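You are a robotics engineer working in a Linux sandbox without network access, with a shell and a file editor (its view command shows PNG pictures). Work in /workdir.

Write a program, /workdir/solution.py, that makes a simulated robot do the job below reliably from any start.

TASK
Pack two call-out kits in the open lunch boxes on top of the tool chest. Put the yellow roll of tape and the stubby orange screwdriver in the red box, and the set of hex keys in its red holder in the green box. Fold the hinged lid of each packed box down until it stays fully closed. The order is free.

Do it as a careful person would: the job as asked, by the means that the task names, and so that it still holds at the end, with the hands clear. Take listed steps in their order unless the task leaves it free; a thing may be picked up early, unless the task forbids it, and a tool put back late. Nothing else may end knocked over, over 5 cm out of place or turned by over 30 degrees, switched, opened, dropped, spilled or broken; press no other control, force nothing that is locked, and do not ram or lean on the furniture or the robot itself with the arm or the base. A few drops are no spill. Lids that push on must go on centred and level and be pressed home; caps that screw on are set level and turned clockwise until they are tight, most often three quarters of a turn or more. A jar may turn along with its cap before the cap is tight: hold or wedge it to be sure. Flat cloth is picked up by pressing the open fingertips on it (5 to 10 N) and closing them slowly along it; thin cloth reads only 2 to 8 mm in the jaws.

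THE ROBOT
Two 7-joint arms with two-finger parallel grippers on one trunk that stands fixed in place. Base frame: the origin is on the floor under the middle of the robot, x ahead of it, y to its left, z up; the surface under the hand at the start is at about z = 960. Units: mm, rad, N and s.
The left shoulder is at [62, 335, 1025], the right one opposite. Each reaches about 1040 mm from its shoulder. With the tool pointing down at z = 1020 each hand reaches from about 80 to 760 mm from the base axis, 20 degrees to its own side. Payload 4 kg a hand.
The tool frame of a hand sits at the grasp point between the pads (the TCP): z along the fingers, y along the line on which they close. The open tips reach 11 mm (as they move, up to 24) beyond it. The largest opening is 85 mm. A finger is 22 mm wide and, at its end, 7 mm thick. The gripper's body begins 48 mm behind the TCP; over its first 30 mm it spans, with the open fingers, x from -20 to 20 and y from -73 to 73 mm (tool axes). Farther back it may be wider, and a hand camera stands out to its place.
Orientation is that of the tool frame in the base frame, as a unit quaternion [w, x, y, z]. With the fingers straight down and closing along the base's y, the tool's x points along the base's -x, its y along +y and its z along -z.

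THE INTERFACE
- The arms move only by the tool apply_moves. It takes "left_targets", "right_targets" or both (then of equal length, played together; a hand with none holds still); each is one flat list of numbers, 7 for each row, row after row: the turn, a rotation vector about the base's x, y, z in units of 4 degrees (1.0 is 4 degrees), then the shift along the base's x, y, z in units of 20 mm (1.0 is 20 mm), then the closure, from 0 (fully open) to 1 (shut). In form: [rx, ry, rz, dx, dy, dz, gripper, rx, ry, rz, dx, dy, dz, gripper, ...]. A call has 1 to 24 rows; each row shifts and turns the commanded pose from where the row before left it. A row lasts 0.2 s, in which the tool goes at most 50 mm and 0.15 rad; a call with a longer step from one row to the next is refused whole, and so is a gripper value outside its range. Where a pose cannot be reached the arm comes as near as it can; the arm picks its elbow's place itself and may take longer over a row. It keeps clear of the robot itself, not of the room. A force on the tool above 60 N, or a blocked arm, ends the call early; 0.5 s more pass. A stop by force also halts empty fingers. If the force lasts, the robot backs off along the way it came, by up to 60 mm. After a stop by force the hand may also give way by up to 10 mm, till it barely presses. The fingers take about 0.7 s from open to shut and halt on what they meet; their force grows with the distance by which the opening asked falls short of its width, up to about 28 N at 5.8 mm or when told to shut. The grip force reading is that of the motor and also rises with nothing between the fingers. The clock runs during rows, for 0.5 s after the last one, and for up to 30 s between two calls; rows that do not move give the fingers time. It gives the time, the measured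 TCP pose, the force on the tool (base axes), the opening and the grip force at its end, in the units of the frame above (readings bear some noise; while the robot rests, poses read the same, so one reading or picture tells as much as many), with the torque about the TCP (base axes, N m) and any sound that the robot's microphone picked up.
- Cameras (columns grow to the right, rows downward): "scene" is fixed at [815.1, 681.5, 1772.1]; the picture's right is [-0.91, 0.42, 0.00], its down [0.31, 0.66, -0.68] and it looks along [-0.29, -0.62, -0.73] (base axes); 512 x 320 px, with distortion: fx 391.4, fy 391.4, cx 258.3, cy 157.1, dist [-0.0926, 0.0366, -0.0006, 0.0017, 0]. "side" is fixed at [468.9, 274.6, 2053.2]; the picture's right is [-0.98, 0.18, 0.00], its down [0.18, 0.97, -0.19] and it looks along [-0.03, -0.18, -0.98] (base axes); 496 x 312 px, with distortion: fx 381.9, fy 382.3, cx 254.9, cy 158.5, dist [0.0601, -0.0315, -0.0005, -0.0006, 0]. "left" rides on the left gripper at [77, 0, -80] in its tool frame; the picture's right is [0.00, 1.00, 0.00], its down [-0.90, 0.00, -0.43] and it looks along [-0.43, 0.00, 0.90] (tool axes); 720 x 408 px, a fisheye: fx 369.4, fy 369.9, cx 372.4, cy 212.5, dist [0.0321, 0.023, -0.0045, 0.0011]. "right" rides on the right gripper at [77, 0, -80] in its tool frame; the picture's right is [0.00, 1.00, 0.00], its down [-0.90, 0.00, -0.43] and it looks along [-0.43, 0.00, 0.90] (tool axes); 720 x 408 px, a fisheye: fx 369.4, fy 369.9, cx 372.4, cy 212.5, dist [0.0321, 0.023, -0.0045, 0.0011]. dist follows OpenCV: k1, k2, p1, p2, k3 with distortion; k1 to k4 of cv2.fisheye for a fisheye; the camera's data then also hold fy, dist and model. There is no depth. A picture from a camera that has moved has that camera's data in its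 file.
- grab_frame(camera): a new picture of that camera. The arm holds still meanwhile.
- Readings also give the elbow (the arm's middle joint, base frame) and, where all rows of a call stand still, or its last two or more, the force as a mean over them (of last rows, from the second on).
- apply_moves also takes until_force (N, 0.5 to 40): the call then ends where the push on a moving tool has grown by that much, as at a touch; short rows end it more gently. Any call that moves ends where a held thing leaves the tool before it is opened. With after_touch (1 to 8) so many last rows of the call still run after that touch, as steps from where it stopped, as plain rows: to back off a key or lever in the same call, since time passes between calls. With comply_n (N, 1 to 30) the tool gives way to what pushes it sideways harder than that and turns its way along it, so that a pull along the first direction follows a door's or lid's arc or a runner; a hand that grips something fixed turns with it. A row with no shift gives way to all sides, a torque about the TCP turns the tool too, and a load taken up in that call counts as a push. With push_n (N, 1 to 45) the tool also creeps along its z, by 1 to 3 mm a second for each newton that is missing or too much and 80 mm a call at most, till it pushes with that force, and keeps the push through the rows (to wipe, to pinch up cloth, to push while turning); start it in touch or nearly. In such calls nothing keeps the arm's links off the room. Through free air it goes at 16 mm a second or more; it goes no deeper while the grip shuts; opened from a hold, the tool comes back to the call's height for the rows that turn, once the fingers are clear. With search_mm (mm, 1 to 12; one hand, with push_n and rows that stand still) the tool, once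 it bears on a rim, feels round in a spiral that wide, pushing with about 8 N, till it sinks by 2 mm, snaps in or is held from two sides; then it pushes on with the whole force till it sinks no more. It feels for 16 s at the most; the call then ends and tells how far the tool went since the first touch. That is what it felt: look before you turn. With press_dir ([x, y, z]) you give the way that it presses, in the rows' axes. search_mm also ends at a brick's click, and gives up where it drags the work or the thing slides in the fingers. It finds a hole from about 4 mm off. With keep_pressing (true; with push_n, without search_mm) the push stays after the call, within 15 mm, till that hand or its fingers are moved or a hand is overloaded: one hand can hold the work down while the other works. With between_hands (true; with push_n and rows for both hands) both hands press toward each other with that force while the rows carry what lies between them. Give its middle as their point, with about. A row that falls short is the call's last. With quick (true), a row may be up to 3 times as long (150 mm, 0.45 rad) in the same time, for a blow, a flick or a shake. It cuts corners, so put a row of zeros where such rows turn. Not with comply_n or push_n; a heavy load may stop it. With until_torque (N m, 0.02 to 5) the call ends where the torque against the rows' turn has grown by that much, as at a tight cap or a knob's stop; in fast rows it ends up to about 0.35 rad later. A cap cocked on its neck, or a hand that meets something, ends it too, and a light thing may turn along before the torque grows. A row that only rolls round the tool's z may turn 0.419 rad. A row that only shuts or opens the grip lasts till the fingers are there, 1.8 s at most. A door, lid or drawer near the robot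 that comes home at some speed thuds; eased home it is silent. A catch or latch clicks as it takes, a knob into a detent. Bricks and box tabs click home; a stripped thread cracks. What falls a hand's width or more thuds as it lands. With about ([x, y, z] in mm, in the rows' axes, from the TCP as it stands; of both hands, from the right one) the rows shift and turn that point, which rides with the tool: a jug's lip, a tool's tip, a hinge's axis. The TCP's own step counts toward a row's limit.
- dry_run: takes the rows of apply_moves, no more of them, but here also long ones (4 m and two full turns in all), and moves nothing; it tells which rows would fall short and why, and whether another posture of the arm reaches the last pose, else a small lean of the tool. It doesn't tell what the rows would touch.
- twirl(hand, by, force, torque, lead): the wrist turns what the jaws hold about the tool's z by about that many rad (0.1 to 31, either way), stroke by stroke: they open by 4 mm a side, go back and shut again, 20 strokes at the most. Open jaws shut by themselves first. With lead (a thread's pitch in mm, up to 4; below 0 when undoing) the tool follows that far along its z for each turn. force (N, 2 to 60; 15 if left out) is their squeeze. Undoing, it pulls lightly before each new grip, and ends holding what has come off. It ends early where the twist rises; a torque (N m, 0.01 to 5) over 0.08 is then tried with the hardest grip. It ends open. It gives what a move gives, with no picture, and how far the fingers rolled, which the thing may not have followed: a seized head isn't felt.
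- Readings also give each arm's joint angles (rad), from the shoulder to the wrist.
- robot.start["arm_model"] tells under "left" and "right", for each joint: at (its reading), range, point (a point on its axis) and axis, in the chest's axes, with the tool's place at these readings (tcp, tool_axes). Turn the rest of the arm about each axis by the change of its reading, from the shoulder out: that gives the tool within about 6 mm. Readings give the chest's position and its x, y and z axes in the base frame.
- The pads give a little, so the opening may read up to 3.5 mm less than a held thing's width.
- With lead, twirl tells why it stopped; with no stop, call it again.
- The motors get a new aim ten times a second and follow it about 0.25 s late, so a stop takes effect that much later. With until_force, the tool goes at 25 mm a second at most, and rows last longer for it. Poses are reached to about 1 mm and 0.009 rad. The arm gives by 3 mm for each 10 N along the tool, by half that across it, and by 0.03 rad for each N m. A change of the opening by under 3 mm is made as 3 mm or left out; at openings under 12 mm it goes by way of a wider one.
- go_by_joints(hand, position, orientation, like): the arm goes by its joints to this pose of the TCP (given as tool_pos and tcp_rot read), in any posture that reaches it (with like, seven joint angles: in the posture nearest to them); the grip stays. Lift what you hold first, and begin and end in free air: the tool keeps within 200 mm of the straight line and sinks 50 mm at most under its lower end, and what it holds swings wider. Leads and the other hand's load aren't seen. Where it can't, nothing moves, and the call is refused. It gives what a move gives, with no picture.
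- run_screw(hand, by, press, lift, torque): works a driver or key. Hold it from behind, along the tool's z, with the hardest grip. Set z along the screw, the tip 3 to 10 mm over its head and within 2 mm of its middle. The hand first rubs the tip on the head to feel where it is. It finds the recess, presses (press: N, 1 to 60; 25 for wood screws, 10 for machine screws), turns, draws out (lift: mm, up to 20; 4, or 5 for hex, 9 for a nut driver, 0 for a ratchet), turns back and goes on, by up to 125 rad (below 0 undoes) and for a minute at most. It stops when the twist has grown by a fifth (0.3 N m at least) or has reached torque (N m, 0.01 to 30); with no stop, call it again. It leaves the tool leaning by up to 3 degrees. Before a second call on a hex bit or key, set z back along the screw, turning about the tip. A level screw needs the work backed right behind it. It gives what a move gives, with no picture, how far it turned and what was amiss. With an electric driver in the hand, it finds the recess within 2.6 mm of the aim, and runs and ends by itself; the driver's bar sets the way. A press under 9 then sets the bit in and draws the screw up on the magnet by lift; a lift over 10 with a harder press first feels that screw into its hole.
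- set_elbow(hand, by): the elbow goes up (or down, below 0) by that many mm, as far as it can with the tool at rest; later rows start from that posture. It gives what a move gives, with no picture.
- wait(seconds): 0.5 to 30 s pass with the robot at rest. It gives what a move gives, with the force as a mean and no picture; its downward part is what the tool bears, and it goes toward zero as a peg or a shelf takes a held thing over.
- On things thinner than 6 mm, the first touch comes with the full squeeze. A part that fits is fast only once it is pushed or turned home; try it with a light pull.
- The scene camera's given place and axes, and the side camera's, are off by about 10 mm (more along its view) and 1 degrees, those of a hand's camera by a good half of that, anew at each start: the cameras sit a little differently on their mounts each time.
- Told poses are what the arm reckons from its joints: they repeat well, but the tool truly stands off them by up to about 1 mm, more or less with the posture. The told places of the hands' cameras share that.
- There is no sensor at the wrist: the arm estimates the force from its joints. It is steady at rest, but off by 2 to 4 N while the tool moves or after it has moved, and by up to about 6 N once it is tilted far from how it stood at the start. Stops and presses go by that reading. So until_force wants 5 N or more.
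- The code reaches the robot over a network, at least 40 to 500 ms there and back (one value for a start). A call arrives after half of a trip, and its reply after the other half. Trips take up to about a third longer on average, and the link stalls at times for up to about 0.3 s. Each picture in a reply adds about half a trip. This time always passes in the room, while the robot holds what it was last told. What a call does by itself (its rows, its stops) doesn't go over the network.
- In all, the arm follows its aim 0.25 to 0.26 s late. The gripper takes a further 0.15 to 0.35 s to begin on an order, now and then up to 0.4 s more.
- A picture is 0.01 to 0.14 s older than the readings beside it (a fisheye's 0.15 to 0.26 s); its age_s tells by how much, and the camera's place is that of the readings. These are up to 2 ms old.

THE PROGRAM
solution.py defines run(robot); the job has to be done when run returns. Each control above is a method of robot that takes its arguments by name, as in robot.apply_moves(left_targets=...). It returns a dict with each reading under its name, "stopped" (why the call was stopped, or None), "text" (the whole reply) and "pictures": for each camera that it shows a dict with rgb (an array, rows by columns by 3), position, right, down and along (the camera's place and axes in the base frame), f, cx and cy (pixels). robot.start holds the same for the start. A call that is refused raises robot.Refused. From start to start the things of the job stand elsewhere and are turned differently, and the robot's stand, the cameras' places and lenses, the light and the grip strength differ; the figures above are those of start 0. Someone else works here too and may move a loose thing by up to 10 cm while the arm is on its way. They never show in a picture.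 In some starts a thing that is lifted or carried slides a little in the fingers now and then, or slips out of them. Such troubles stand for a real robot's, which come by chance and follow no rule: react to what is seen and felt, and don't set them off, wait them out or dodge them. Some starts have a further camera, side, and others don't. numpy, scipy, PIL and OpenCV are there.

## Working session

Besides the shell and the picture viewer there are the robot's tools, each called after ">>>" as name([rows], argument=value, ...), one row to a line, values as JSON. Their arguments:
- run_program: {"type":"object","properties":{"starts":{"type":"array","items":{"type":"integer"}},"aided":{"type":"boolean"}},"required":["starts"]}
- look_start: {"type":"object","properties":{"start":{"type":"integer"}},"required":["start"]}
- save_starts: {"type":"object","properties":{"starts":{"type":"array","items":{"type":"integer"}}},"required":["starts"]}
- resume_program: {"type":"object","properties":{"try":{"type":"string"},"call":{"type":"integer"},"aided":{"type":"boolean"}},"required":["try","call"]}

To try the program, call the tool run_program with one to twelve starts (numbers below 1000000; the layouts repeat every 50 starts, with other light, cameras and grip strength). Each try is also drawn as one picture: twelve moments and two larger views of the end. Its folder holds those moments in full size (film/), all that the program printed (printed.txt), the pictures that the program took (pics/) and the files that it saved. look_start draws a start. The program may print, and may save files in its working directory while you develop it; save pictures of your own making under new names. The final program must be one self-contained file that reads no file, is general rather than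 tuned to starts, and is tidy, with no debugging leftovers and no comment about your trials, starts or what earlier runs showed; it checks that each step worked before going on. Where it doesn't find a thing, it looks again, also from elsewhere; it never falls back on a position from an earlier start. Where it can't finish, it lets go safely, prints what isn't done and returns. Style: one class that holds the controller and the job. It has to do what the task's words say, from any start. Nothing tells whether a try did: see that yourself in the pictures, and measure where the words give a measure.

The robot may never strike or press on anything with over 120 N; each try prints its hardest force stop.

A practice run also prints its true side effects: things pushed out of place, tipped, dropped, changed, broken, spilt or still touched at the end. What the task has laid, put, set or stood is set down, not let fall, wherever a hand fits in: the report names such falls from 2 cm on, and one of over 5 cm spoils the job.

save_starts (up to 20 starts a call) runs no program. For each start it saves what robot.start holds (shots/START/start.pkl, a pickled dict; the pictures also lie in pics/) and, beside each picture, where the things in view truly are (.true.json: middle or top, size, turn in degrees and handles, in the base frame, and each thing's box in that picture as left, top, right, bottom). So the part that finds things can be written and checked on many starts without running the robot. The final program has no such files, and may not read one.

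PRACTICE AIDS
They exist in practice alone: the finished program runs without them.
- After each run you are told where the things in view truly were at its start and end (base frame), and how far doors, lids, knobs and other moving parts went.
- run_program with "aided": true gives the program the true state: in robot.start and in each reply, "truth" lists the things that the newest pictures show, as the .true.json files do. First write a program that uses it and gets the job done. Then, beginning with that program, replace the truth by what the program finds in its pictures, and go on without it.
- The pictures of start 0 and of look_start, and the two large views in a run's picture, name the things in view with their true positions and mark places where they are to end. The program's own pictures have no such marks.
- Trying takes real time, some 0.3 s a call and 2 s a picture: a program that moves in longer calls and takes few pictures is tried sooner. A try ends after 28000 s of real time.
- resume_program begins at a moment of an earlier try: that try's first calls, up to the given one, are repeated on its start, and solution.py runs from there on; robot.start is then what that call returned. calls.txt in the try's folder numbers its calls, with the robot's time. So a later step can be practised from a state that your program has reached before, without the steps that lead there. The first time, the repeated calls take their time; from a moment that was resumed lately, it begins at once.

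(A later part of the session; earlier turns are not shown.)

```bash
cd /workdir; cat dev/maps.py dev/mp.py dev/list.py; cat shots/0/pics/*left.true.json | head -100; python3 dev/list.py 0 35 | head -300
```

```text
from fitbox import *
runs=[load(f) for f in sorted(glob.glob('../runs/00[78]*/survey.pkl'))]
s,X=pickle.load(open('boxfit.pkl','rb'))
def views(k): return [fixed(c,X[k][:6] if h=='left' else X[k][6:12]) for h,c in runs[k][0]]
def sample(c,P):
    uv=project(c,P.reshape(-1,3)).astype(np.float32).reshape(*P.shape[:2],2)
    return cv2.remap(c['rgb'],uv[...,0],uv[...,1],cv2.INTER_CUBIC)
if __name__=='__main__':
    k=5 # start 55, nominal chest
    ims=[]
    # rim profile: cross-sections from views at several heights
    for name,line,pos in (('near',lambda u,t,z:np.stack([u,t,z],-1),(np.arange(350,420,.25),np.linspace(-150,-50,20))),('far',lambda u,t,z:np.stack([u,t,z],-1),(np.arange(790,860,.25),np.linspace(-50,20,20))),
        ('left',lambda u,t,z:np.stack([t,u,z],-1),(np.arange(310,380,.25),np.linspace(400,450,20))),('right',lambda u,t,z:np.stack([t,u,z],-1),(np.arange(-380,-310,.25),np.linspace(400,500,20)))):
        col=[]
        for z in (965,972,979):
            for c in views(k):
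                u,t=np.meshgrid(*pos); im=sample(c,line(u,t,z+0*u)).mean(0); col.append(np.tile(im[None],(14,1,1)))
            col.append(np.full((6,280,3),255))
        im=np.vstack(col).astype(np.uint8)[:,:,::-1].copy(); im[:,::40]=im[:,::40]//2+(0,100,100)
        cv2.putText(im,f'{name} {pos[0][0]}',(2,12),0,0.4,(0,0,255)); ims.append(im)
    top=cv2.resize(np.hstack(ims),None,fx=1.6,fy=1.6)
    y,x=np.meshgrid(np.arange(700,-700,-1.),np.arange(1200,300,-1.))
    M=[]
    for v,z in ((2,1000),(5,1000)):
        im=sample(views(k)[v],np.stack([x,y,z+0*x],-1))[:,:,::-1].copy(); im[::100]=255; im[:,::100]=255; M.append(cv2.resize(im,(896,576),interpolation=cv2.INTER_AREA))
    cv2.imwrite('/tmp/a.png',np.vstack([top,np.hstack(M)]))
import sys,cv2,numpy as np,glob
out=sys.argv[1]; nc=int(sys.argv[2]); sc=float(sys.argv[3]); ims=[]
for f in sys.argv[4:]:
    im=cv2.imread(f); im=cv2.resize(im,None,fx=sc,fy=sc,interpolation=cv2.INTER_AREA if sc<1 else cv2.INTER_CUBIC)
    cv2.putText(im,'/'.join(f.split('/')[-3:]).replace('pics/','').replace('.png',''),(5,16),0,0.5,(0,255,255),1); ims.append(im)
h=max(i.shape[0] for i in ims); w=max(i.shape[1] for i in ims)
M=np.zeros(((len(ims)+nc-1)//nc*h,nc*w,3),np.uint8)
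for k,im in enumerate(ims): M[k//nc*h:k//nc*h+im.shape[0],k%nc*w:k%nc*w+im.shape[1]]=im
cv2.imwrite(out,M)
import pickle,json,glob,sys
import numpy as np
for i in range(int(sys.argv[1]),int(sys.argv[2])):
    s=pickle.load(open(f'shots/{i}/start.pkl','rb'))
    th={}
    for f in glob.glob(f'shots/{i}/pics/*.true.json'):
        for t in json.load(open(f))['things']:
            th[(t['name'],tuple(t['centre']))]=t
    print('==',i,list(s['pictures']),s['left_tool_pos'],s['right_tool_pos'],s['chest position'], s['left_tcp_rot'], s['right_tcp_rot'])
    for k,t in sorted(th.items()):
        print('   ',t['name'],t['centre'],t.get('size',''),t.get('yaw',''),t.get('tilt',''),t.get('foot_top_z',''),t.get('handles',''),t.get('axis',''),t.get('pivot',''),t.get('now',''),t.get('shut_open',''))
{"time_s": 0.0, "things": [{"name": "insulating tape", "centre": [419.0, 58.0, 969.0], "size": [62.0, 62.0, 19.0], "yaw": -31.0, "tilt": 0, "foot_top_z": [960.0, 979.0], "box": [244, 170, 304, 229]}, {"name": "lunch box", "centre": [638.0, 273.0, 981.0], "size": [210.0, 138.0, 43.0], "yaw": -125.0, "tilt": 0, "foot_top_z": [960.0, 1003.0], "box": [368, 282, 523, 410]}, {"name": "stubby screwdriver", "centre": [531.0, 113.0, 976.0], "size": [95.0, 36.0, 33.0], "yaw": -180.0, "tilt": 0, "foot_top_z": [960.0, 993.0], "handles": [[557.0, 113.0, 976.0]], "box": [317, 249, 347, 322]}, {"name": "lunch box lid", "centre": [730.0, 209.0, 1070.0], "handles": [[731.0, 208.0, 1141.0]], "moves": "turns", "axis": [0.57, 0.82, 0.0], "pivot": [696.0, 232.0, 1004.0], "now": 105.0, "shut_open": [0.0, 105.0], "box": [332, 367, 486, 504]}, {"name": "hex key set", "centre": [470.0, -104.0, 974.0], "size": [105.0, 36.0, 28.0], "yaw": 169.0, "tilt": 0, "foot_top_z": [960.0, 988.0], "box": [134, 196, 177, 283]},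 {"name": "lunch box", "centre": [679.0, -81.0, 981.0], "size": [210.0, 138.0, 43.0], "yaw": -134.0, "tilt": 0, "foot_top_z": [960.0, 1003.0], "box": [128, 297, 286, 425]}, {"name": "second lunch box lid", "centre": [760.0, -158.0, 1070.0], "handles": [[761.0, -160.0, 1141.0]], "moves": "turns", "axis": [0.69, 0.72, 0.0], "pivot": [730.0, -130.0, 1004.0], "now": 105.0, "shut_open": [0.0, 105.0], "box": [102, 358, 246, 496]}, {"name": "top tool chest drawer", "centre": [511.0, 50.0, 872.0], "handles": [[348.0, 50.0, 912.0]], "moves": "slides", "axis": [-1.0, 0.0, 0.0], "now": 0.0, "shut_open": [0.0, 375.0], "box": [70, 123, 540, 166]}]}== 0 ['scene', 'right', 'left', 'side'] [339.5, 163.4, 1255.2] [364.5, -93.9, 1255.2] [-0.0, -0.2, 1024.8] [0.001, -0.001, 1.0, 0.001] [0.0, 0.001, 1.0, 0.0]
    hex key set [470.0, -104.0, 974.0] [105.0, 36.0, 28.0] 169.0 0 [960.0, 988.0]     
    insulating tape [419.0, 58.0, 969.0] [62.0, 62.0, 19.0] -31.0 0 [960.0, 979.0]     
    lunch box [638.0, 273.0, 981.0] [210.0, 138.0, 43.0] -125.0 0 [960.0, 1003.0]     
    lunch box [679.0, -81.0, 981.0] [210.0, 138.0, 43.0] -134.0 0 [960.0, 1003.0]     
    lunch box lid [730.0, 209.0, 1070.0]     [[731.0, 208.0, 1141.0]] [0.57, 0.82, 0.0] [696.0, 232.0, 1004.0] 105.0 [0.0, 105.0]
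    second lunch box lid [760.0, -158.0, 1070.0]     [[761.0, -160.0, 1141.0]] [0.69, 0.72, 0.0] [730.0, -130.0, 1004.0] 105.0 [0.0, 105.0]
    stubby screwdriver [531.0, 113.0, 976.0] [95.0, 36.0, 33.0] -180.0 0 [960.0, 993.0] [[557.0, 113.0, 976.0]]    
    top tool chest drawer [511.0, 50.0, 872.0]     [[348.0, 50.0, 912.0]] [-1.0, 0.0, 0.0]  0.0 [0.0, 375.0]
== 1 ['scene', 'right', 'left', 'side'] [354.6, 125.5, 1255.3] [337.9, -165.3, 1255.1] [-0.0, 0.1, 1024.9] [0.0, 0.0, 1.0, 0.0] [0.0, 0.0, 1.0, 0.0]
    hex key set [418.0, -265.0, 974.0] [105.0, 36.0, 28.0] 105.0 0 [960.0, 988.0]     
    insulating tape [432.0, 142.0, 969.0] [62.0, 62.0, 19.0] 9.0 0 [960.0, 979.0]     
    lunch box [587.0, -210.0, 981.0] [210.0, 138.0, 43.0] 80.0 0 [960.0, 1003.0]     
    lunch box [666.0, 235.0, 981.0] [210.0, 138.0, 43.0] 172.0 0 [960.0, 1003.0]     
    lunch box lid [650.0, 124.0, 1070.0]     [[650.0, 122.0, 1141.0]] [0.99, -0.14, 0.0] [656.0, 165.0, 1004.0] 105.0 [0.0, 105.0]
    second lunch box lid [477.0, -190.0, 1070.0]     [[475.0, -190.0, 1141.0]] [-0.18, -0.98, 0.0] [517.0, -198.0, 1004.0] 105.0 [0.0, 105.0]
    stubby screwdriver [430.0, 1.0, 976.0] [95.0, 36.0, 33.0] -114.0 0 [960.0, 993.0] [[440.0, 25.0, 976.0]]    
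    top tool chest drawer [461.0, 0.0, 872.0]     [[298.0, 0.0, 912.0]] [-1.0, 0.0, 0.0]  0.0 [0.0, 375.0]
== 2 ['scene', 'right', 'left', 'side'] [348.2, 142.5, 1254.9] [349.1, -140.0, 1255.3] [-0.1, 0.1, 1024.7] [0.0, 0.0, 1.0, 0.0] [0.0, 0.0, 1.0, 0.0]
    hex key set [478.0, -139.0, 974.0] [105.0, 36.0, 28.0] -86.0 0 [960.0, 988.0]     
    insulating tape [581.0, 297.0, 969.0] [62.0, 62.0, 19.0] 73.0 0 [960.0, 979.0]     
    lunch box [753.0, -123.0, 981.0] [210.0, 138.0, 43.0] 180.0 0 [960.0, 1003.0]     
    lunch box [775.0, 134.0, 981.0] [210.0, 138.0, 43.0] -7.0 0 [960.0, 1003.0]     
    lunch box lid [789.0, 245.0, 1070.0]     [[789.0, 247.0, 1141.0]] [-0.99, 0.12, 0.0] [784.0, 204.0, 1004.0] 105.0 [0.0, 105.0]
    second lunch box lid [752.0, -235.0, 1070.0]     [[752.0, -237.0, 1141.0]] [1.0, -0.01, 0.0] [753.0, -194.0, 1004.0] 105.0 [0.0, 105.0]
    stubby screwdriver [575.0, -46.0, 976.0] [95.0, 36.0, 33.0] 88.0 0 [960.0, 993.0] [[574.0, -72.0, 976.0]]    
    top tool chest drawer [561.0, 50.0, 872.0]     [[398.0, 50.0, 912.0]] [-1.0, 0.0, 0.0]  0.0 [0.0, 375.0]
== 3 ['scene', 'right', 'left', 'side'] [327.3, 555.5, 1254.9] [329.1, -182.9, 1255.6] [-0.1, 0.1, 1024.6] [0.0, 0.0, 1.0, 0.0] [0.001, 0.0, 1.0, 0.001]
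    hex key set [515.0, -225.0, 974.0] [105.0, 36.0, 28.0] 145.0 0 [960.0, 988.0]     
    insulating tape [732.0, 241.0, 969.0] [62.0, 62.0, 19.0] 30.0 0 [960.0, 979.0]     
    lunch box [758.0, 61.0, 981.0] [210.0, 138.0, 43.0] -3.0 0 [960.0, 1003.0]     
    lunch box [774.0, -191.0, 981.0] [210.0, 138.0, 43.0] 153.0 0 [960.0, 1003.0]     
    lunch box lid [764.0, 173.0, 1070.0]     [[764.0, 174.0, 1141.0]] [-1.0, 0.05, 0.0] [762.0, 132.0, 1004.0] 105.0 [0.0, 105.0]
    second lunch box lid [722.0, -290.0, 1070.0]     [[721.0, -292.0, 1141.0]] [0.89, -0.46, 0.0] [741.0, -254.0, 1004.0] 105.0 [0.0, 105.0]
    stubby screwdriver [580.0, -41.0, 976.0] [95.0, 36.0, 33.0] -138.0 0 [960.0, 993.0] [[599.0, -24.0, 976.0]]    
== 4 ['scene', 'right', 'left', 'side'] [339.4, 162.5, 1255.3] [331.4, -177.5, 1276.7] [0.1, 0.1, 1024.8] [0.0, 0.0, 1.0, 0.0] [0.0, 0.0, 1.0, -0.001]
    hex key set [450.0, -231.0, 974.0] [105.0, 36.0, 28.0] 70.0 0 [960.0, 988.0]     
    insulating tape [449.0, -19.0, 969.0] [62.0, 62.0, 19.0] 43.0 0 [960.0, 979.0]     
    lunch box [495.0, 229.0, 981.0] [210.0, 138.0, 43.0] 4.0 0 [960.0, 1003.0]     
    lunch box [623.0, -229.0, 981.0] [210.0, 138.0, 43.0] -29.0 0 [960.0, 1003.0]     
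    lunch box lid [486.0, 340.0, 1070.0]     [[486.0, 342.0, 1141.0]] [-1.0, -0.08, 0.0] [489.0, 300.0, 1004.0] 105.0 [0.0, 105.0]
    second lunch box lid [677.0, -131.0, 1070.0]     [[678.0, -130.0, 1141.0]] [-0.87, 0.49, 0.0] [657.0, -167.0, 1004.0] 105.0 [0.0, 105.0]
    stubby screwdriver [663.0, -54.0, 976.0] [95.0, 36.0, 33.0] 14.0 0 [960.0, 993.0] [[638.0, -61.0, 976.0]]    
== 5 ['scene', 'right', 'left', 'side'] [355.0, 125.3, 1255.4] [359.1, -112.0, 1255.2] [-0.1, 0.0, 1024.7] [0.0, 0.0, 1.0, 0.0] [0.0, 0.0, 1.0, 0.0]
    hex key set [494.0, 9.0, 974.0] [105.0, 36.0, 28.0] -142.0 0 [960.0, 988.0]     
    insulating tape [426.0, 221.0, 969.0] [62.0, 62.0, 19.0] -168.0 0 [960.0, 979.0]     
    lunch box [649.0, 192.0, 981.0] [210.0, 138.0, 43.0] 73.0 0 [960.0, 1003.0]     
    lunch box [651.0, -224.0, 981.0] [210.0, 138.0, 43.0] -32.0 0 [960.0, 1003.0]     
    lunch box lid [542.0, 225.0, 1070.0]     [[540.0, 225.0, 1141.0]] [-0.29, -0.96, 0.0] [581.0, 213.0, 1004.0] 105.0 [0.0, 105.0]
    second lunch box lid [711.0, -130.0, 1070.0]     [[712.0, -128.0, 1141.0]] [-0.85, 0.53, 0.0] [689.0, -164.0, 1004.0] 105.0 [0.0, 105.0]
    stubby screwdriver [632.0, -66.0, 976.0] [95.0, 36.0, 33.0] 6.0 0 [960.0, 993.0] [[606.0, -69.0, 976.0]]    
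    top tool chest drawer [511.0, 0.0, 872.0]     [[348.0, 0.0, 912.0]] [-1.0, 0.0, 0.0]  0.0 [0.0, 375.0]
== 6 ['scene', 'right', 'left', 'side'] [365.2, 89.9, 1255.7] [329.7, -181.2, 1255.1] [-0.1, -0.0, 1024.7] [0.001, 0.001, 1.0, -0.001] [0.0, -0.001, 1.0, 0.0]
    hex key set [534.0, -82.0, 974.0] [105.0, 36.0, 28.0] 179.0 0 [960.0, 988.0]     
    insulating tape [440.0, -204.0, 969.0] [62.0, 62.0, 19.0] 92.0 0 [960.0, 979.0]     
    lunch box [643.0, -313.0, 981.0] [210.0, 138.0, 43.0] -179.0 0 [960.0, 1003.0]     
    lunch box [696.0, 142.0, 981.0] [210.0, 138.0, 43.0] -162.0 0 [960.0, 1003.0]     
    lunch box lid [731.0, 36.0, 1070.0]     [[732.0, 34.0, 1141.0]] [0.95, 0.31, 0.0] [718.0, 74.0, 1004.0] 105.0 [0.0, 105.0]
    second lunch box lid [644.0, -425.0, 1070.0]     [[644.0, -427.0, 1141.0]] [1.0, 0.01, 0.0] [644.0, -384.0, 1004.0] 105.0 [0.0, 105.0]
    stubby screwdriver [574.0, -136.0, 976.0] [95.0, 36.0, 33.0] 2.0 0 [960.0, 993.0] [[548.0, -137.0, 976.0]]    
    top tool chest drawer [511.0, -50.0, 872.0]     [[348.0, -50.0, 912.0]] [-1.0, 0.0, 0.0]  0.0 [0.0, 375.0]
== 7 ['scene', 'right', 'left', 'side'] [342.1, 156.3, 1255.4] [340.4, -158.3, 1255.9] [-0.1, 0.0, 1024.7] [0.0, 0.0, 1.0, 0.0] [0.001, -0.001, 1.0, 0.002]
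    hex key set [698.0, -85.0, 974.0] [105.0, 36.0, 28.0] 4.0 0 [960.0, 988.0]     
    insulating tape [480.0, 84.0, 969.0] [62.0, 62.0, 19.0] -47.0 0 [960.0, 979.0]     
    lunch box [564.0, 235.0, 981.0] [210.0, 138.0, 43.0] 176.0 0 [960.0, 1003.0]     
    lunch box [612.0, -253.0, 981.0] [210.0, 138.0, 43.0] 12.0 0 [960.0, 1003.0]     
    lunch box lid [555.0, 123.0, 1070.0]     [[555.0, 121.0, 1141.0]] [1.0, -0.08, 0.0] [559.0, 164.0, 1004.0] 105.0 [0.0, 105.0]
    second lunch box lid [589.0, -144.0, 1070.0]     [[589.0, -142.0, 1141.0]] [-0.98, -0.2, 0.0] [598.0, -184.0, 1004.0] 105.0 [0.0, 105.0]
    stubby screwdriver [572.0, -20.0, 976.0] [95.0, 36.0, 33.0] -9.0 0 [960.0, 993.0] [[546.0, -16.0, 976.0]]    
== 8 ['scene', 'right', 'left', 'side'] [335.5, 170.6, 1254.6] [353.0, -131.3, 1255.6] [-0.1, -0.1, 1024.8] [-0.002, -0.001, 1.0, 0.002] [0.0, 0.003, 1.0, 0.001]
    hex key set [502.0, -210.0, 974.0] [105.0, 36.0, 28.0] -145.0 0 [960.0, 988.0]     
    insulating tape [444.0, 97.0, 969.0] [62.0, 62.0, 19.0] 169.0 0 [960.0, 979.0]     
    lunch box [671.0, 280.0, 981.0] [210.0, 138.0, 43.0] 157.0 0 [960.0, 1003.0]     
    lunch box [721.0, -147.0, 981.0] [210.0, 138.0, 43.0] -1.0 0 [960.0, 1003.0]     
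    lunch box lid [627.0, 177.0, 1070.0]     [[626.0, 175.0, 1141.0]] [0.92, -0.39, 0.0] [643.0, 215.0, 1004.0] 105.0 [0.0, 105.0]
    second lunch box lid [724.0, -35.0, 1070.0]     [[724.0, -33.0, 1141.0]] [-1.0, 0.02, 0.0] [723.0, -76.0, 1004.0] 105.0 [0.0, 105.0]
    stubby screwdriver [680.0, 18.0, 976.0] [95.0, 36.0, 33.0] -163.0 0 [960.0, 993.0] [[705.0, 26.0, 976.0]]    
    top tool chest drawer [511.0, 50.0, 872.0]     [[348.0, 50.0, 912.0]] [-1.0, 0.0, 0.0]  0.0 [0.0, 375.0]
== 9 ['scene', 'right', 'left', 'side'] [344.7, 150.5, 1255.4] [343.7, -153.7, 1255.6] [0.0, -0.1, 1024.8] [0.0, 0.0, 1.0, 0.0] [0.0, 0.002, 1.0, 0.0]
    hex key set [504.0, -124.0, 974.0] [105.0, 36.0, 28.0] 113.0 0 [960.0, 988.0]     
    insulating tape [526.0, 184.0, 969.0] [62.0, 62.0, 19.0] 66.0 0 [960.0, 979.0]     
    lunch box [736.0, -196.0, 981.0] [210.0, 138.0, 43.0] 121.0 0 [960.0, 1003.0]     
    lunch box [774.0, 216.0, 981.0] [210.0, 138.0, 43.0] -6.0 0 [960.0, 1003.0]     
    lunch box lid [786.0, 327.0, 1070.0]     [[786.0, 329.0, 1141.0]] [-0.99, 0.11, 0.0] [782.0, 286.0, 1004.0] 105.0 [0.0, 105.0]
    second lunch box lid [640.0, -254.0, 1070.0]     [[638.0, -255.0, 1141.0]] [0.51, -0.86, 0.0] [675.0, -233.0, 1004.0] 105.0 [0.0, 105.0]
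    stubby screwdriver [765.0, -7.0, 976.0] [95.0, 36.0, 33.0] 159.0 0 [960.0, 993.0] [[789.0, -16.0, 976.0]]    
== 10 ['scene', 'right', 'left', 'side'] [349.7, 139.2, 1255.2] [341.8, -157.5, 1255.2] [0.0, 0.1, 1024.8] [0.0, 0.0, 1.0, 0.0] [0.0, 0.0, 1.0, 0.0]
    hex key set [524.0, -253.0, 974.0] [105.0, 36.0, 28.0] -56.0 0 [960.0, 988.0]     
    insulating tape [490.0, 201.0, 969.0] [62.0, 62.0, 19.0] -99.0 0 [960.0, 979.0]     
    lunch box [665.0, -233.0, 981.0] [210.0, 138.0, 43.0] -90.0 0 [960.0, 1003.0]     
    lunch box [690.0, 164.0, 981.0] [210.0, 138.0, 43.0] -24.0 0 [960.0, 1003.0]     
    lunch box lid [735.0, 266.0, 1070.0]     [[735.0, 268.0, 1141.0]] [-0.92, 0.4, 0.0] [718.0, 229.0, 1004.0] 105.0 [0.0, 105.0]
    second lunch box lid [777.0, -234.0, 1070.0]     [[779.0, -234.0, 1141.0]] [0.01, 1.0, 0.0] [736.0, -234.0, 1004.0] 105.0 [0.0, 105.0]
    stubby screwdriver [484.0, 0.0, 976.0] [95.0, 36.0, 33.0] -106.0 0 [960.0, 993.0] [[491.0, 25.0, 976.0]]    
< truncated lines 141-211 >
...70.0, -35.0, 976.0]]    
    top tool chest drawer [461.0, 0.0, 872.0]     [[298.0, 0.0, 912.0]] [-1.0, 0.0, 0.0]  0.0 [0.0, 375.0]
== 19 ['scene', 'right', 'left', 'side'] [313.7, 206.9, 1255.4] [367.2, -82.4, 1255.9] [-0.1, 0.2, 1024.9] [0.0, 0.0, 1.0, 0.0] [0.001, 0.0, 1.0, 0.001]
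    hex key set [573.0, -41.0, 974.0] [105.0, 36.0, 28.0] 96.0 0 [960.0, 988.0]     
    insulating tape [469.0, 257.0, 969.0] [62.0, 62.0, 19.0] 114.0 0 [960.0, 979.0]     
    lunch box [683.0, 236.0, 981.0] [210.0, 138.0, 43.0] 128.0 0 [960.0, 1003.0]     
    lunch box [770.0, -145.0, 981.0] [210.0, 138.0, 43.0] 50.0 0 [960.0, 1003.0]     
    lunch box lid [595.0, 167.0, 1070.0]     [[594.0, 165.0, 1141.0]] [0.62, -0.78, 0.0] [627.0, 192.0, 1004.0] 105.0 [0.0, 105.0]
    second lunch box lid [684.0, -73.0, 1070.0]     [[683.0, -72.0, 1141.0]] [-0.64, -0.76, 0.0] [716.0, -99.0, 1004.0] 105.0 [0.0, 105.0]
    stubby screwdriver [491.0, 146.0, 976.0] [95.0, 36.0, 33.0] 22.0 0 [960.0, 993.0] [[467.0, 136.0, 976.0]]    
    top tool chest drawer [561.0, 50.0, 872.0]     [[398.0, 50.0, 912.0]] [-1.0, 0.0, 0.0]  0.0 [0.0, 375.0]
== 20 ['scene', 'right', 'left', 'side'] [330.1, 181.2, 1254.8] [354.4, -125.1, 1255.0] [0.0, -0.0, 1024.8] [0.0, 0.0, 1.0, 0.0] [0.0, -0.001, 1.0, 0.0]
    hex key set [520.0, -200.0, 974.0] [105.0, 36.0, 28.0] -101.0 0 [960.0, 988.0]     
    insulating tape [635.0, 84.0, 969.0] [62.0, 62.0, 19.0] 13.0 0 [960.0, 979.0]     
    lunch box [716.0, -206.0, 981.0] [210.0, 138.0, 43.0] -8.0 0 [960.0, 1003.0]     
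    lunch box [721.0, 261.0, 981.0] [210.0, 138.0, 43.0] 92.0 0 [960.0, 1003.0]     
    lunch box lid [609.0, 258.0, 1070.0]     [[607.0, 258.0, 1141.0]] [0.03, -1.0, 0.0] [650.0, 259.0, 1004.0] 105.0 [0.0, 105.0]
    second lunch box lid [731.0, -95.0, 1070.0]     [[731.0, -93.0, 1141.0]] [-0.99, 0.14, 0.0] [726.0, -136.0, 1004.0] 105.0 [0.0, 105.0]
    stubby screwdriver [522.0, -12.0, 976.0] [95.0, 36.0, 33.0] 38.0 0 [960.0, 993.0] [[501.0, -28.0, 976.0]]    
== 21 ['scene', 'right', 'left', 'side'] [345.0, 150.0, 1255.3] [357.2, -119.1, 1255.6] [0.0, -0.1, 1024.7] [0.0, 0.0, 1.0, 0.0] [0.0, -0.001, 1.0, 0.002]
    hex key set [453.0, -147.0, 974.0] [105.0, 36.0, 28.0] 145.0 0 [960.0, 988.0]     
    insulating tape [497.0, 152.0, 969.0] [62.0, 62.0, 19.0] 127.0 0 [960.0, 979.0]     
    lunch box [683.0, 239.0, 981.0] [210.0, 138.0, 43.0] 20.0 0 [960.0, 1003.0]     
    lunch box [714.0, -216.0, 981.0] [210.0, 138.0, 43.0] -102.0 0 [960.0, 1003.0]     
    lunch box lid [645.0, 344.0, 1070.0]     [[645.0, 346.0, 1141.0]] [-0.94, -0.34, 0.0] [659.0, 306.0, 1004.0] 105.0 [0.0, 105.0]
    second lunch box lid [823.0, -239.0, 1070.0]     [[825.0, -239.0, 1141.0]] [0.2, 0.98, 0.0] [783.0, -230.0, 1004.0] 105.0 [0.0, 105.0]
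    stubby screwdriver [476.0, 2.0, 976.0] [95.0, 36.0, 33.0] -14.0 0 [960.0, 993.0] [[451.0, 8.0, 976.0]]    
    top tool chest drawer [511.0, 0.0, 872.0]     [[348.0, 0.0, 912.0]] [-1.0, 0.0, 0.0]  0.0 [0.0, 375.0]
== 22 ['scene', 'right', 'left', 'side'] [342.2, 155.4, 1255.0] [353.3, -129.3, 1255.2] [-0.1, 0.1, 1024.8] [-0.001, 0.001, 1.0, 0.0] [0.0, 0.0, 1.0, 0.0]
    hex key set [537.0, -278.0, 974.0] [105.0, 36.0, 28.0] -93.0 0 [960.0, 988.0]     
    insulating tape [511.0, 48.0, 969.0] [62.0, 62.0, 19.0] 45.0 0 [960.0, 979.0]     
    lunch box [697.0, 178.0, 981.0] [210.0, 138.0, 43.0] 27.0 0 [960.0, 1003.0]     
    lunch box [712.0, -200.0, 981.0] [210.0, 138.0, 43.0] -108.0 0 [960.0, 1003.0]     
    lunch box lid [646.0, 277.0, 1070.0]     [[645.0, 279.0, 1141.0]] [-0.89, -0.45, 0.0] [665.0, 241.0, 1004.0] 105.0 [0.0, 105.0]
    second lunch box lid [818.0, -235.0, 1070.0]     [[820.0, -235.0, 1141.0]] [0.31, 0.95, 0.0] [779.0, -222.0, 1004.0] 105.0 [0.0, 105.0]
    stubby screwdriver [484.0, -248.0, 976.0] [95.0, 36.0, 33.0] 93.0 0 [960.0, 993.0] [[485.0, -274.0, 976.0]]    
== 23 ['scene', 'right', 'left', 'side'] [353.4, 128.6, 1255.7] [345.8, -148.1, 1255.6] [0.1, -0.1, 1024.7] [0.001, 0.0, 1.0, 0.0] [0.0, 0.0, 1.0, 0.0]
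    hex key set [418.0, -182.0, 974.0] [105.0, 36.0, 28.0] 77.0 0 [960.0, 988.0]     
    insulating tape [644.0, -88.0, 969.0] [62.0, 62.0, 19.0] -123.0 0 [960.0, 979.0]     
    lunch box [523.0, 147.0, 981.0] [210.0, 138.0, 43.0] -174.0 0 [960.0, 1003.0]     
    lunch box [674.0, -284.0, 981.0] [210.0, 138.0, 43.0] -17.0 0 [960.0, 1003.0]     
    lunch box lid [535.0, 36.0, 1070.0]     [[536.0, 34.0, 1141.0]] [0.99, 0.11, 0.0] [531.0, 76.0, 1004.0] 105.0 [0.0, 105.0]
    second lunch box lid [707.0, -177.0, 1070.0]     [[707.0, -175.0, 1141.0]] [-0.96, 0.29, 0.0] [695.0, -216.0, 1004.0] 105.0 [0.0, 105.0]
    stubby screwdriver [503.0, -20.0, 976.0] [95.0, 36.0, 33.0] 41.0 0 [960.0, 993.0] [[484.0, -37.0, 976.0]]    
    top tool chest drawer [511.0, -50.0, 872.0]     [[348.0, -50.0, 912.0]] [-1.0, 0.0, 0.0]  0.0 [0.0, 375.0]
== 24 ['scene', 'right', 'left', 'side'] [354.1, 127.5, 1255.3] [354.6, -126.7, 1275.4] [0.1, 0.1, 1024.6] [0.0, 0.0, 1.0, 0.0] [0.003, 0.001, 1.0, 0.002]
    hex key set [547.0, -13.0, 974.0] [105.0, 36.0, 28.0] -29.0 0 [960.0, 988.0]     
    insulating tape [431.0, 0.0, 969.0] [62.0, 62.0, 19.0] -145.0 0 [960.0, 979.0]     
    lunch box [626.0, -217.0, 981.0] [210.0, 138.0, 43.0] -66.0 0 [960.0, 1003.0]     
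    lunch box [642.0, 228.0, 981.0] [210.0, 138.0, 43.0] 85.0 0 [960.0, 1003.0]     
    lunch box lid [531.0, 237.0, 1070.0]     [[529.0, 237.0, 1141.0]] [-0.08, -1.0, 0.0] [571.0, 234.0, 1004.0] 105.0 [0.0, 105.0]
    second lunch box lid [728.0, -171.0, 1070.0]     [[730.0, -170.0, 1141.0]] [-0.41, 0.91, 0.0] [691.0, -188.0, 1004.0] 105.0 [0.0, 105.0]
    stubby screwdriver [696.0, 45.0, 976.0] [95.0, 36.0, 33.0] 0.0 0 [960.0, 993.0] [[670.0, 45.0, 976.0]]    
    top tool chest drawer [511.0, 0.0, 872.0]     [[348.0, 0.0, 912.0]] [-1.0, 0.0, 0.0]  0.0 [0.0, 375.0]
== 25 ['scene', 'right', 'left', 'side'] [361.9, 103.1, 1255.3] [342.1, -156.8, 1255.9] [-0.1, 0.3, 1025.0] [0.0, 0.0, 1.0, 0.0] [0.001, 0.0, 1.0, 0.001]
    hex key set [454.0, -220.0, 974.0] [105.0, 36.0, 28.0] 105.0 0 [960.0, 988.0]     
    insulating tape [451.0, 159.0, 969.0] [62.0, 62.0, 19.0] -52.0 0 [960.0, 979.0]     
    lunch box [620.0, -271.0, 981.0] [210.0, 138.0, 43.0] -3.0 0 [960.0, 1003.0]     
    lunch box [718.0, 99.0, 981.0] [210.0, 138.0, 43.0] -26.0 0 [960.0, 1003.0]     
    lunch box lid [766.0, 200.0, 1070.0]     [[767.0, 201.0, 1141.0]] [-0.9, 0.43, 0.0] [749.0, 163.0, 1004.0] 105.0 [0.0, 105.0]
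    second lunch box lid [627.0, -160.0, 1070.0]     [[627.0, -158.0, 1141.0]] [-1.0, 0.06, 0.0] [624.0, -200.0, 1004.0] 105.0 [0.0, 105.0]
    stubby screwdriver [507.0, -81.0, 976.0] [95.0, 36.0, 33.0] 29.0 0 [960.0, 993.0] [[484.0, -94.0, 976.0]]    
    top tool chest drawer [511.0, -50.0, 872.0]     [[348.0, -50.0, 912.0]] [-1.0, 0.0, 0.0]  0.0 [0.0, 375.0]
== 26 ['scene', 'right', 'left', 'side'] [308.3, 215.2, 1254.8] [366.2, -86.2, 1255.4] [0.1, -0.0, 1024.8] [-0.001, 0.001, 1.0, 0.0] [0.001, 0.0, 1.0, 0.0]
    hex key set [448.0, -111.0, 974.0] [105.0, 36.0, 28.0] 95.0 0 [960.0, 988.0]     
    insulating tape [540.0, 337.0, 969.0] [62.0, 62.0, 19.0] -85.0 0 [960.0, 979.0]     
    lunch box [710.0, -93.0, 981.0] [210.0, 138.0, 43.0] 3.0 0 [960.0, 1003.0]     
    lunch box [715.0, 269.0, 981.0] [210.0, 138.0, 43.0] -32.0 0 [960.0, 1003.0]     
    lunch box lid [775.0, 363.0, 1070.0]     [[776.0, 365.0, 1141.0]] [-0.85, 0.53, 0.0] [753.0, 329.0, 1004.0] 105.0 [0.0, 105.0]
    second lunch box lid [704.0, 19.0, 1070.0]     [[704.0, 20.0, 1141.0]] [-1.0, -0.05, 0.0] [706.0, -22.0, 1004.0] 105.0 [0.0, 105.0]
    stubby screwdriver [692.0, 90.0, 976.0] [95.0, 36.0, 33.0] 74.0 0 [960.0, 993.0] [[685.0, 65.0, 976.0]]    
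    top tool chest drawer [511.0, 50.0, 872.0]     [[348.0, 50.0, 912.0]] [-1.0, 0.0, 0.0]  0.0 [0.0, 375.0]
== 27 ['scene', 'right', 'left', 'side'] [345.5, 149.7, 1255.4] [342.4, -155.9, 1255.6] [0.0, -0.1, 1024.8] [0.0, 0.0, 1.0, 0.0] [0.001, -0.001, 1.0, 0.0]
    hex key set [485.0, -172.0, 974.0] [105.0, 36.0, 28.0] 56.0 0 [960.0, 988.0]     
    insulating tape [534.0, 149.0, 969.0] [62.0, 62.0, 19.0] 12.0 0 [960.0, 979.0]     
    lunch box [700.0, -197.0, 981.0] [210.0, 138.0, 43.0] 180.0 0 [960.0, 1003.0]     
    lunch box [740.0, 223.0, 981.0] [210.0, 138.0, 43.0] -136.0 0 [960.0, 1003.0]     
    lunch box lid [818.0, 143.0, 1070.0]     [[819.0, 141.0, 1141.0]] [0.72, 0.7, 0.0] [790.0, 172.0, 1004.0] 105.0 [0.0, 105.0]
    second lunch box lid [700.0, -309.0, 1070.0]     [[700.0, -311.0, 1141.0]] [1.0, 0.0, 0.0] [700.0, -268.0, 1004.0] 105.0 [0.0, 105.0]
    stubby screwdriver [537.0, 38.0, 976.0] [95.0, 36.0, 33.0] 53.0 0 [960.0, 993.0] [[521.0, 17.0, 976.0]]    
== 28 ['scene', 'right', 'left', 'side'] [339.0, 162.3, 1255.2] [342.8, -154.9, 1255.1] [-0.1, -0.1, 1024.7] [-0.001, -0.001, 1.0, 0.0] [0.0, 0.0, 1.0, -0.001]
    hex key set [507.0, -28.0, 974.0] [105.0, 36.0, 28.0] -29.0 0 [960.0, 988.0]     
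    insulating tape [586.0, 196.0, 969.0] [62.0, 62.0, 19.0] -82.0 0 [960.0, 979.0]     
    lunch box [629.0, -246.0, 981.0] [210.0, 138.0, 43.0] -117.0 0 [960.0, 1003.0]     
    lunch box [758.0, 192.0, 981.0] [210.0, 138.0, 43.0] -164.0 0 [960.0, 1003.0]     
    lunch box lid [788.0, 84.0, 1070.0]     [[789.0, 82.0, 1141.0]] [0.96, 0.27, 0.0] [777.0, 124.0, 1004.0] 105.0 [0.0, 105.0]
    second lunch box lid [728.0, -297.0, 1070.0]     [[730.0, -298.0, 1141.0]] [0.46, 0.89, 0.0] [692.0, -278.0, 1004.0] 105.0 [0.0, 105.0]
    stubby screwdriver [560.0, 101.0, 976.0] [95.0, 36.0, 33.0] -151.0 0 [960.0, 993.0] [[583.0, 113.0, 976.0]]    
== 29 ['scene', 'right', 'left', 'side'] [330.3, 180.3, 1255.5] [349.5, -138.6, 1255.5] [0.1, -0.1, 1024.7] [0.001, 0.0, 1.0, 0.0] [0.0, 0.001, 1.0, 0.001]
    hex key set [512.0, -215.0, 974.0] [105.0, 36.0, 28.0] 11.0 0 [960.0, 988.0]     
    insulating tape [419.0, 80.0, 969.0] [62.0, 62.0, 19.0] 18.0 0 [960.0, 979.0]     
    lunch box [642.0, 213.0, 981.0] [210.0, 138.0, 43.0] -124.0 0 [960.0, 1003.0]     
    lunch box [717.0, -170.0, 981.0] [210.0, 138.0, 43.0] 180.0 0 [960.0, 1003.0]     
    lunch box lid [735.0, 151.0, 1070.0]     [[737.0, 150.0, 1141.0]] [0.56, 0.83, 0.0] [701.0, 173.0, 1004.0] 105.0 [0.0, 105.0]
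    second lunch box lid [717.0, -282.0, 1070.0]     [[717.0, -284.0, 1141.0]] [1.0, 0.0, 0.0] [717.0, -241.0, 1004.0] 105.0 [0.0, 105.0]
    stubby screwdriver [547.0, -19.0, 976.0] [95.0, 36.0, 33.0] 34.0 0 [960.0, 993.0] [[525.0, -34.0, 976.0]]    
    top tool chest drawer [511.0, 0.0, 872.0]     [[348.0, 0.0, 912.0]] [-1.0, 0.0, 0.0]  0.0 [0.0, 375.0]
== 30 ['scene', 'right', 'left', 'side'] [342.7, 155.1, 1255.1] [365.2, -89.8, 1255.2] [-0.0, 0.2, 1024.8] [0.0, 0.0, 1.0, 0.0] [0.0, 0.0, 1.0, 0.0]
    hex key set [384.0, -131.0, 974.0] [105.0, 36.0, 28.0] 126.0 0 [960.0, 988.0]     
    insulating tape [381.0, 305.0, 969.0] [62.0, 62.0, 19.0] 75.0 0 [960.0, 979.0]     
    lunch box [649.0, -192.0, 981.0] [210.0, 138.0, 43.0] -3.0 0 [960.0, 1003.0]     
    lunch box [671.0, 234.0, 981.0] [210.0, 138.0, 43.0] -40.0 0 [960.0, 1003.0]     
    lunch box lid [743.0, 319.0, 1070.0]     [[745.0, 321.0, 1141.0]] [-0.76, 0.65, 0.0] [717.0, 288.0, 1004.0] 105.0 [0.0, 105.0]
    second lunch box lid [655.0, -81.0, 1070.0]     [[656.0, -79.0, 1141.0]] [-1.0, 0.06, 0.0] [653.0, -121.0, 1004.0] 105.0 [0.0, 105.0]
    stubby screwdriver [388.0, 131.0, 976.0] [95.0, 36.0, 33.0] -54.0 0 [960.0, 993.0] [[373.0, 152.0, 976.0]]    
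    top tool chest drawer [461.0, 50.0, 872.0]     [[298.0, 50.0, 912.0]] [-1.0, 0.0, 0.0]  0.0 [0.0, 375.0]
    wheel socket [680.0, -42.0, 980.0] [27.0, 27.0, 40.0] -90.0 0 [960.0, 1000.0]     
== 31 ['scene', 'right', 'left', 'side'] [320.6, 196.8, 1255.1] [360.8, -107.4, 1254.9] [-0.1, -0.0, 1024.7] [-0.001, 0.0, 1.0, 0.001] [-0.001, 0.001, 1.0, -0.001]
    hex key set [494.0, -110.0, 974.0] [105.0, 36.0, 28.0] -84.0 0 [960.0, 988.0]     
    insulating tape [625.0, 201.0, 969.0] [62.0, 62.0, 19.0] -91.0 0 [960.0, 979.0]     
    lunch box [700.0, -166.0, 981.0] [210.0, 138.0, 43.0] -32.0 0 [960.0, 1003.0]     
    lunch box [773.0, 192.0, 981.0] [210.0, 138.0, 43.0] -111.0 0 [960.0, 1003.0]     
    lunch box lid [877.0, 151.0, 1070.0]     [[879.0, 151.0, 1141.0]] [0.36, 0.93, 0.0] [839.0, 166.0, 1004.0] 105.0 [0.0, 105.0]
    second lunch box lid [759.0, -71.0, 1070.0]     [[760.0, -70.0, 1141.0]] [-0.85, 0.53, 0.0] [738.0, -106.0, 1004.0] 105.0 [0.0, 105.0]
    stubby screwdriver [482.0, 184.0, 976.0] [95.0, 36.0, 33.0] 36.0 0 [960.0, 993.0] [[461.0, 169.0, 976.0]]    
    top tool chest drawer [561.0, 0.0, 872.0]     [[398.0, 0.0, 912.0]] [-1.0, 0.0, 0.0]  0.0 [0.0, 375.0]
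== 32 ['scene', 'right', 'left', 'side'] [343.6, 152.1, 1255.0] [338.0, -165.8, 1255.0] [0.0, 0.0, 1024.9] [-0.001, 0.0, 1.0, 0.0] [0.0, 0.0, 1.0, 0.0]
    hex key set [439.0, -180.0, 974.0] [105.0, 36.0, 28.0] 101.0 0 [960.0, 988.0]     
    insulating tape [483.0, 225.0, 969.0] [62.0, 62.0, 19.0] 16.0 0 [960.0, 979.0]     
    lunch box [598.0, -210.0, 981.0] [210.0, 138.0, 43.0] -92.0 0 [960.0, 1003.0]     
    lunch box [688.0, 192.0, 981.0] [210.0, 138.0, 43.0] -165.0 0 [960.0, 1003.0]     
    lunch box lid [718.0, 84.0, 1070.0]     [[718.0, 82.0, 1141.0]] [0.96, 0.27, 0.0] [707.0, 123.0, 1004.0] 105.0 [0.0, 105.0]
    second lunch box lid [710.0, -213.0, 1070.0]     [[712.0, -214.0, 1141.0]] [0.03, 1.0, 0.0] [669.0, -212.0, 1004.0] 105.0 [0.0, 105.0]
    stubby screwdriver [485.0, -29.0, 976.0] [95.0, 36.0, 33.0] -4.0 0 [960.0, 993.0] [[459.0, -27.0, 976.0]]    
    top tool chest drawer [511.0, 0.0, 872.0]     [[348.0, 0.0, 912.0]] [-1.0, 0.0, 0.0]  0.0 [0.0, 375.0]
== 33 ['scene', 'right', 'left', 'side'] [346.4, 147.9, 1255.3] [349.5, -139.3, 1255.7] [-0.0, -0.0, 1024.7] [0.0, -0.001, 1.0, 0.0] [0.001, 0.001, 1.0, 0.0]
    hex key set [428.0, -95.0, 974.0] [105.0, 36.0, 28.0] 20.0 0 [960.0, 988.0]     
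    insulating tape [421.0, 13.0, 969.0] [62.0, 62.0, 19.0] 96.0 0 [960.0, 979.0]     
    lunch box [609.0, -194.0, 981.0] [210.0, 138.0, 43.0] -114.0 0 [960.0, 1003.0]     
    lunch box [619.0, 223.0, 981.0] [210.0, 138.0, 43.0] 27.0 0 [960.0, 1003.0]     
    lunch box lid [568.0, 323.0, 1070.0]     [[568.0, 324.0, 1141.0]] [-0.89, -0.45, 0.0] [587.0, 286.0, 1004.0] 105.0 [0.0, 105.0]
    second lunch box lid [711.0, -239.0, 1070.0]     [[713.0, -240.0, 1141.0]] [0.4, 0.91, 0.0] [674.0, -223.0, 1004.0] 105.0 [0.0, 105.0]
    stubby screwdriver [522.0, 15.0, 976.0] [95.0, 36.0, 33.0] -107.0 0 [960.0, 993.0] [[530.0, 40.0, 976.0]]    
    top tool chest drawer [461.0, 0.0, 872.0]     [[298.0, 0.0, 912.0]] [-1.0, 0.0, 0.0]  0.0 [0.0, 375.0]
== 34 ['scene', 'right', 'left', 'side'] [331.9, 176.6, 1255.4] [361.0, -105.5, 1255.5] [0.1, 0.0, 1024.9] [0.001, 0.0, 1.0, -0.001] [0.0, 0.0, 1.0, 0.0]
    hex key set [449.0, -264.0, 974.0] [105.0, 36.0, 28.0] -114.0 0 [960.0, 988.0]     
```

```bash
cd /workdir; ls runs/008_start72/pics runs/004_start0/pics; python3 dev/mp.py /tmp/a.png 3 0.9 runs/008_start72/pics/*left.png runs/008_start72/pics/*right.png; python3 dev/mp.py /tmp/b.png 3 0.9 runs/004_start0/pics/*left.png runs/004_start0/pics/*right.png
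```

```text
runs/004_start0/pics:
000_left.json
000_left.png
000_right.json
000_right.png
000_scene.json
000_scene.png
000_side.json
000_side.png
003_right.json
003_right.png
006_left.json
006_left.png
008_left.json
008_left.png
011_left.json
011_left.png
014_left.json
014_left.png
018_left.json
018_left.png
020_left.json
020_left.png
025_right.json
025_right.png
028_right.json
028_right.png
032_right.json
032_right.png
038_left.json
038_left.png
041_left.json
041_left.png
044_left.json
044_left.png
045_right.json
045_right.png
048_left.json
048_left.png
051_left.json
051_left.png

runs/008_start72/pics:
000_left.json
000_left.png
000_right.json
000_right.png
000_scene.json
000_scene.png
000_side.json
000_side.png
006_left.json
006_left.png
010_left.json
010_left.png
014_left.json
014_left.png
020_right.json
020_right.png
024_right.json
024_right.png
028_right.json
028_right.png
```

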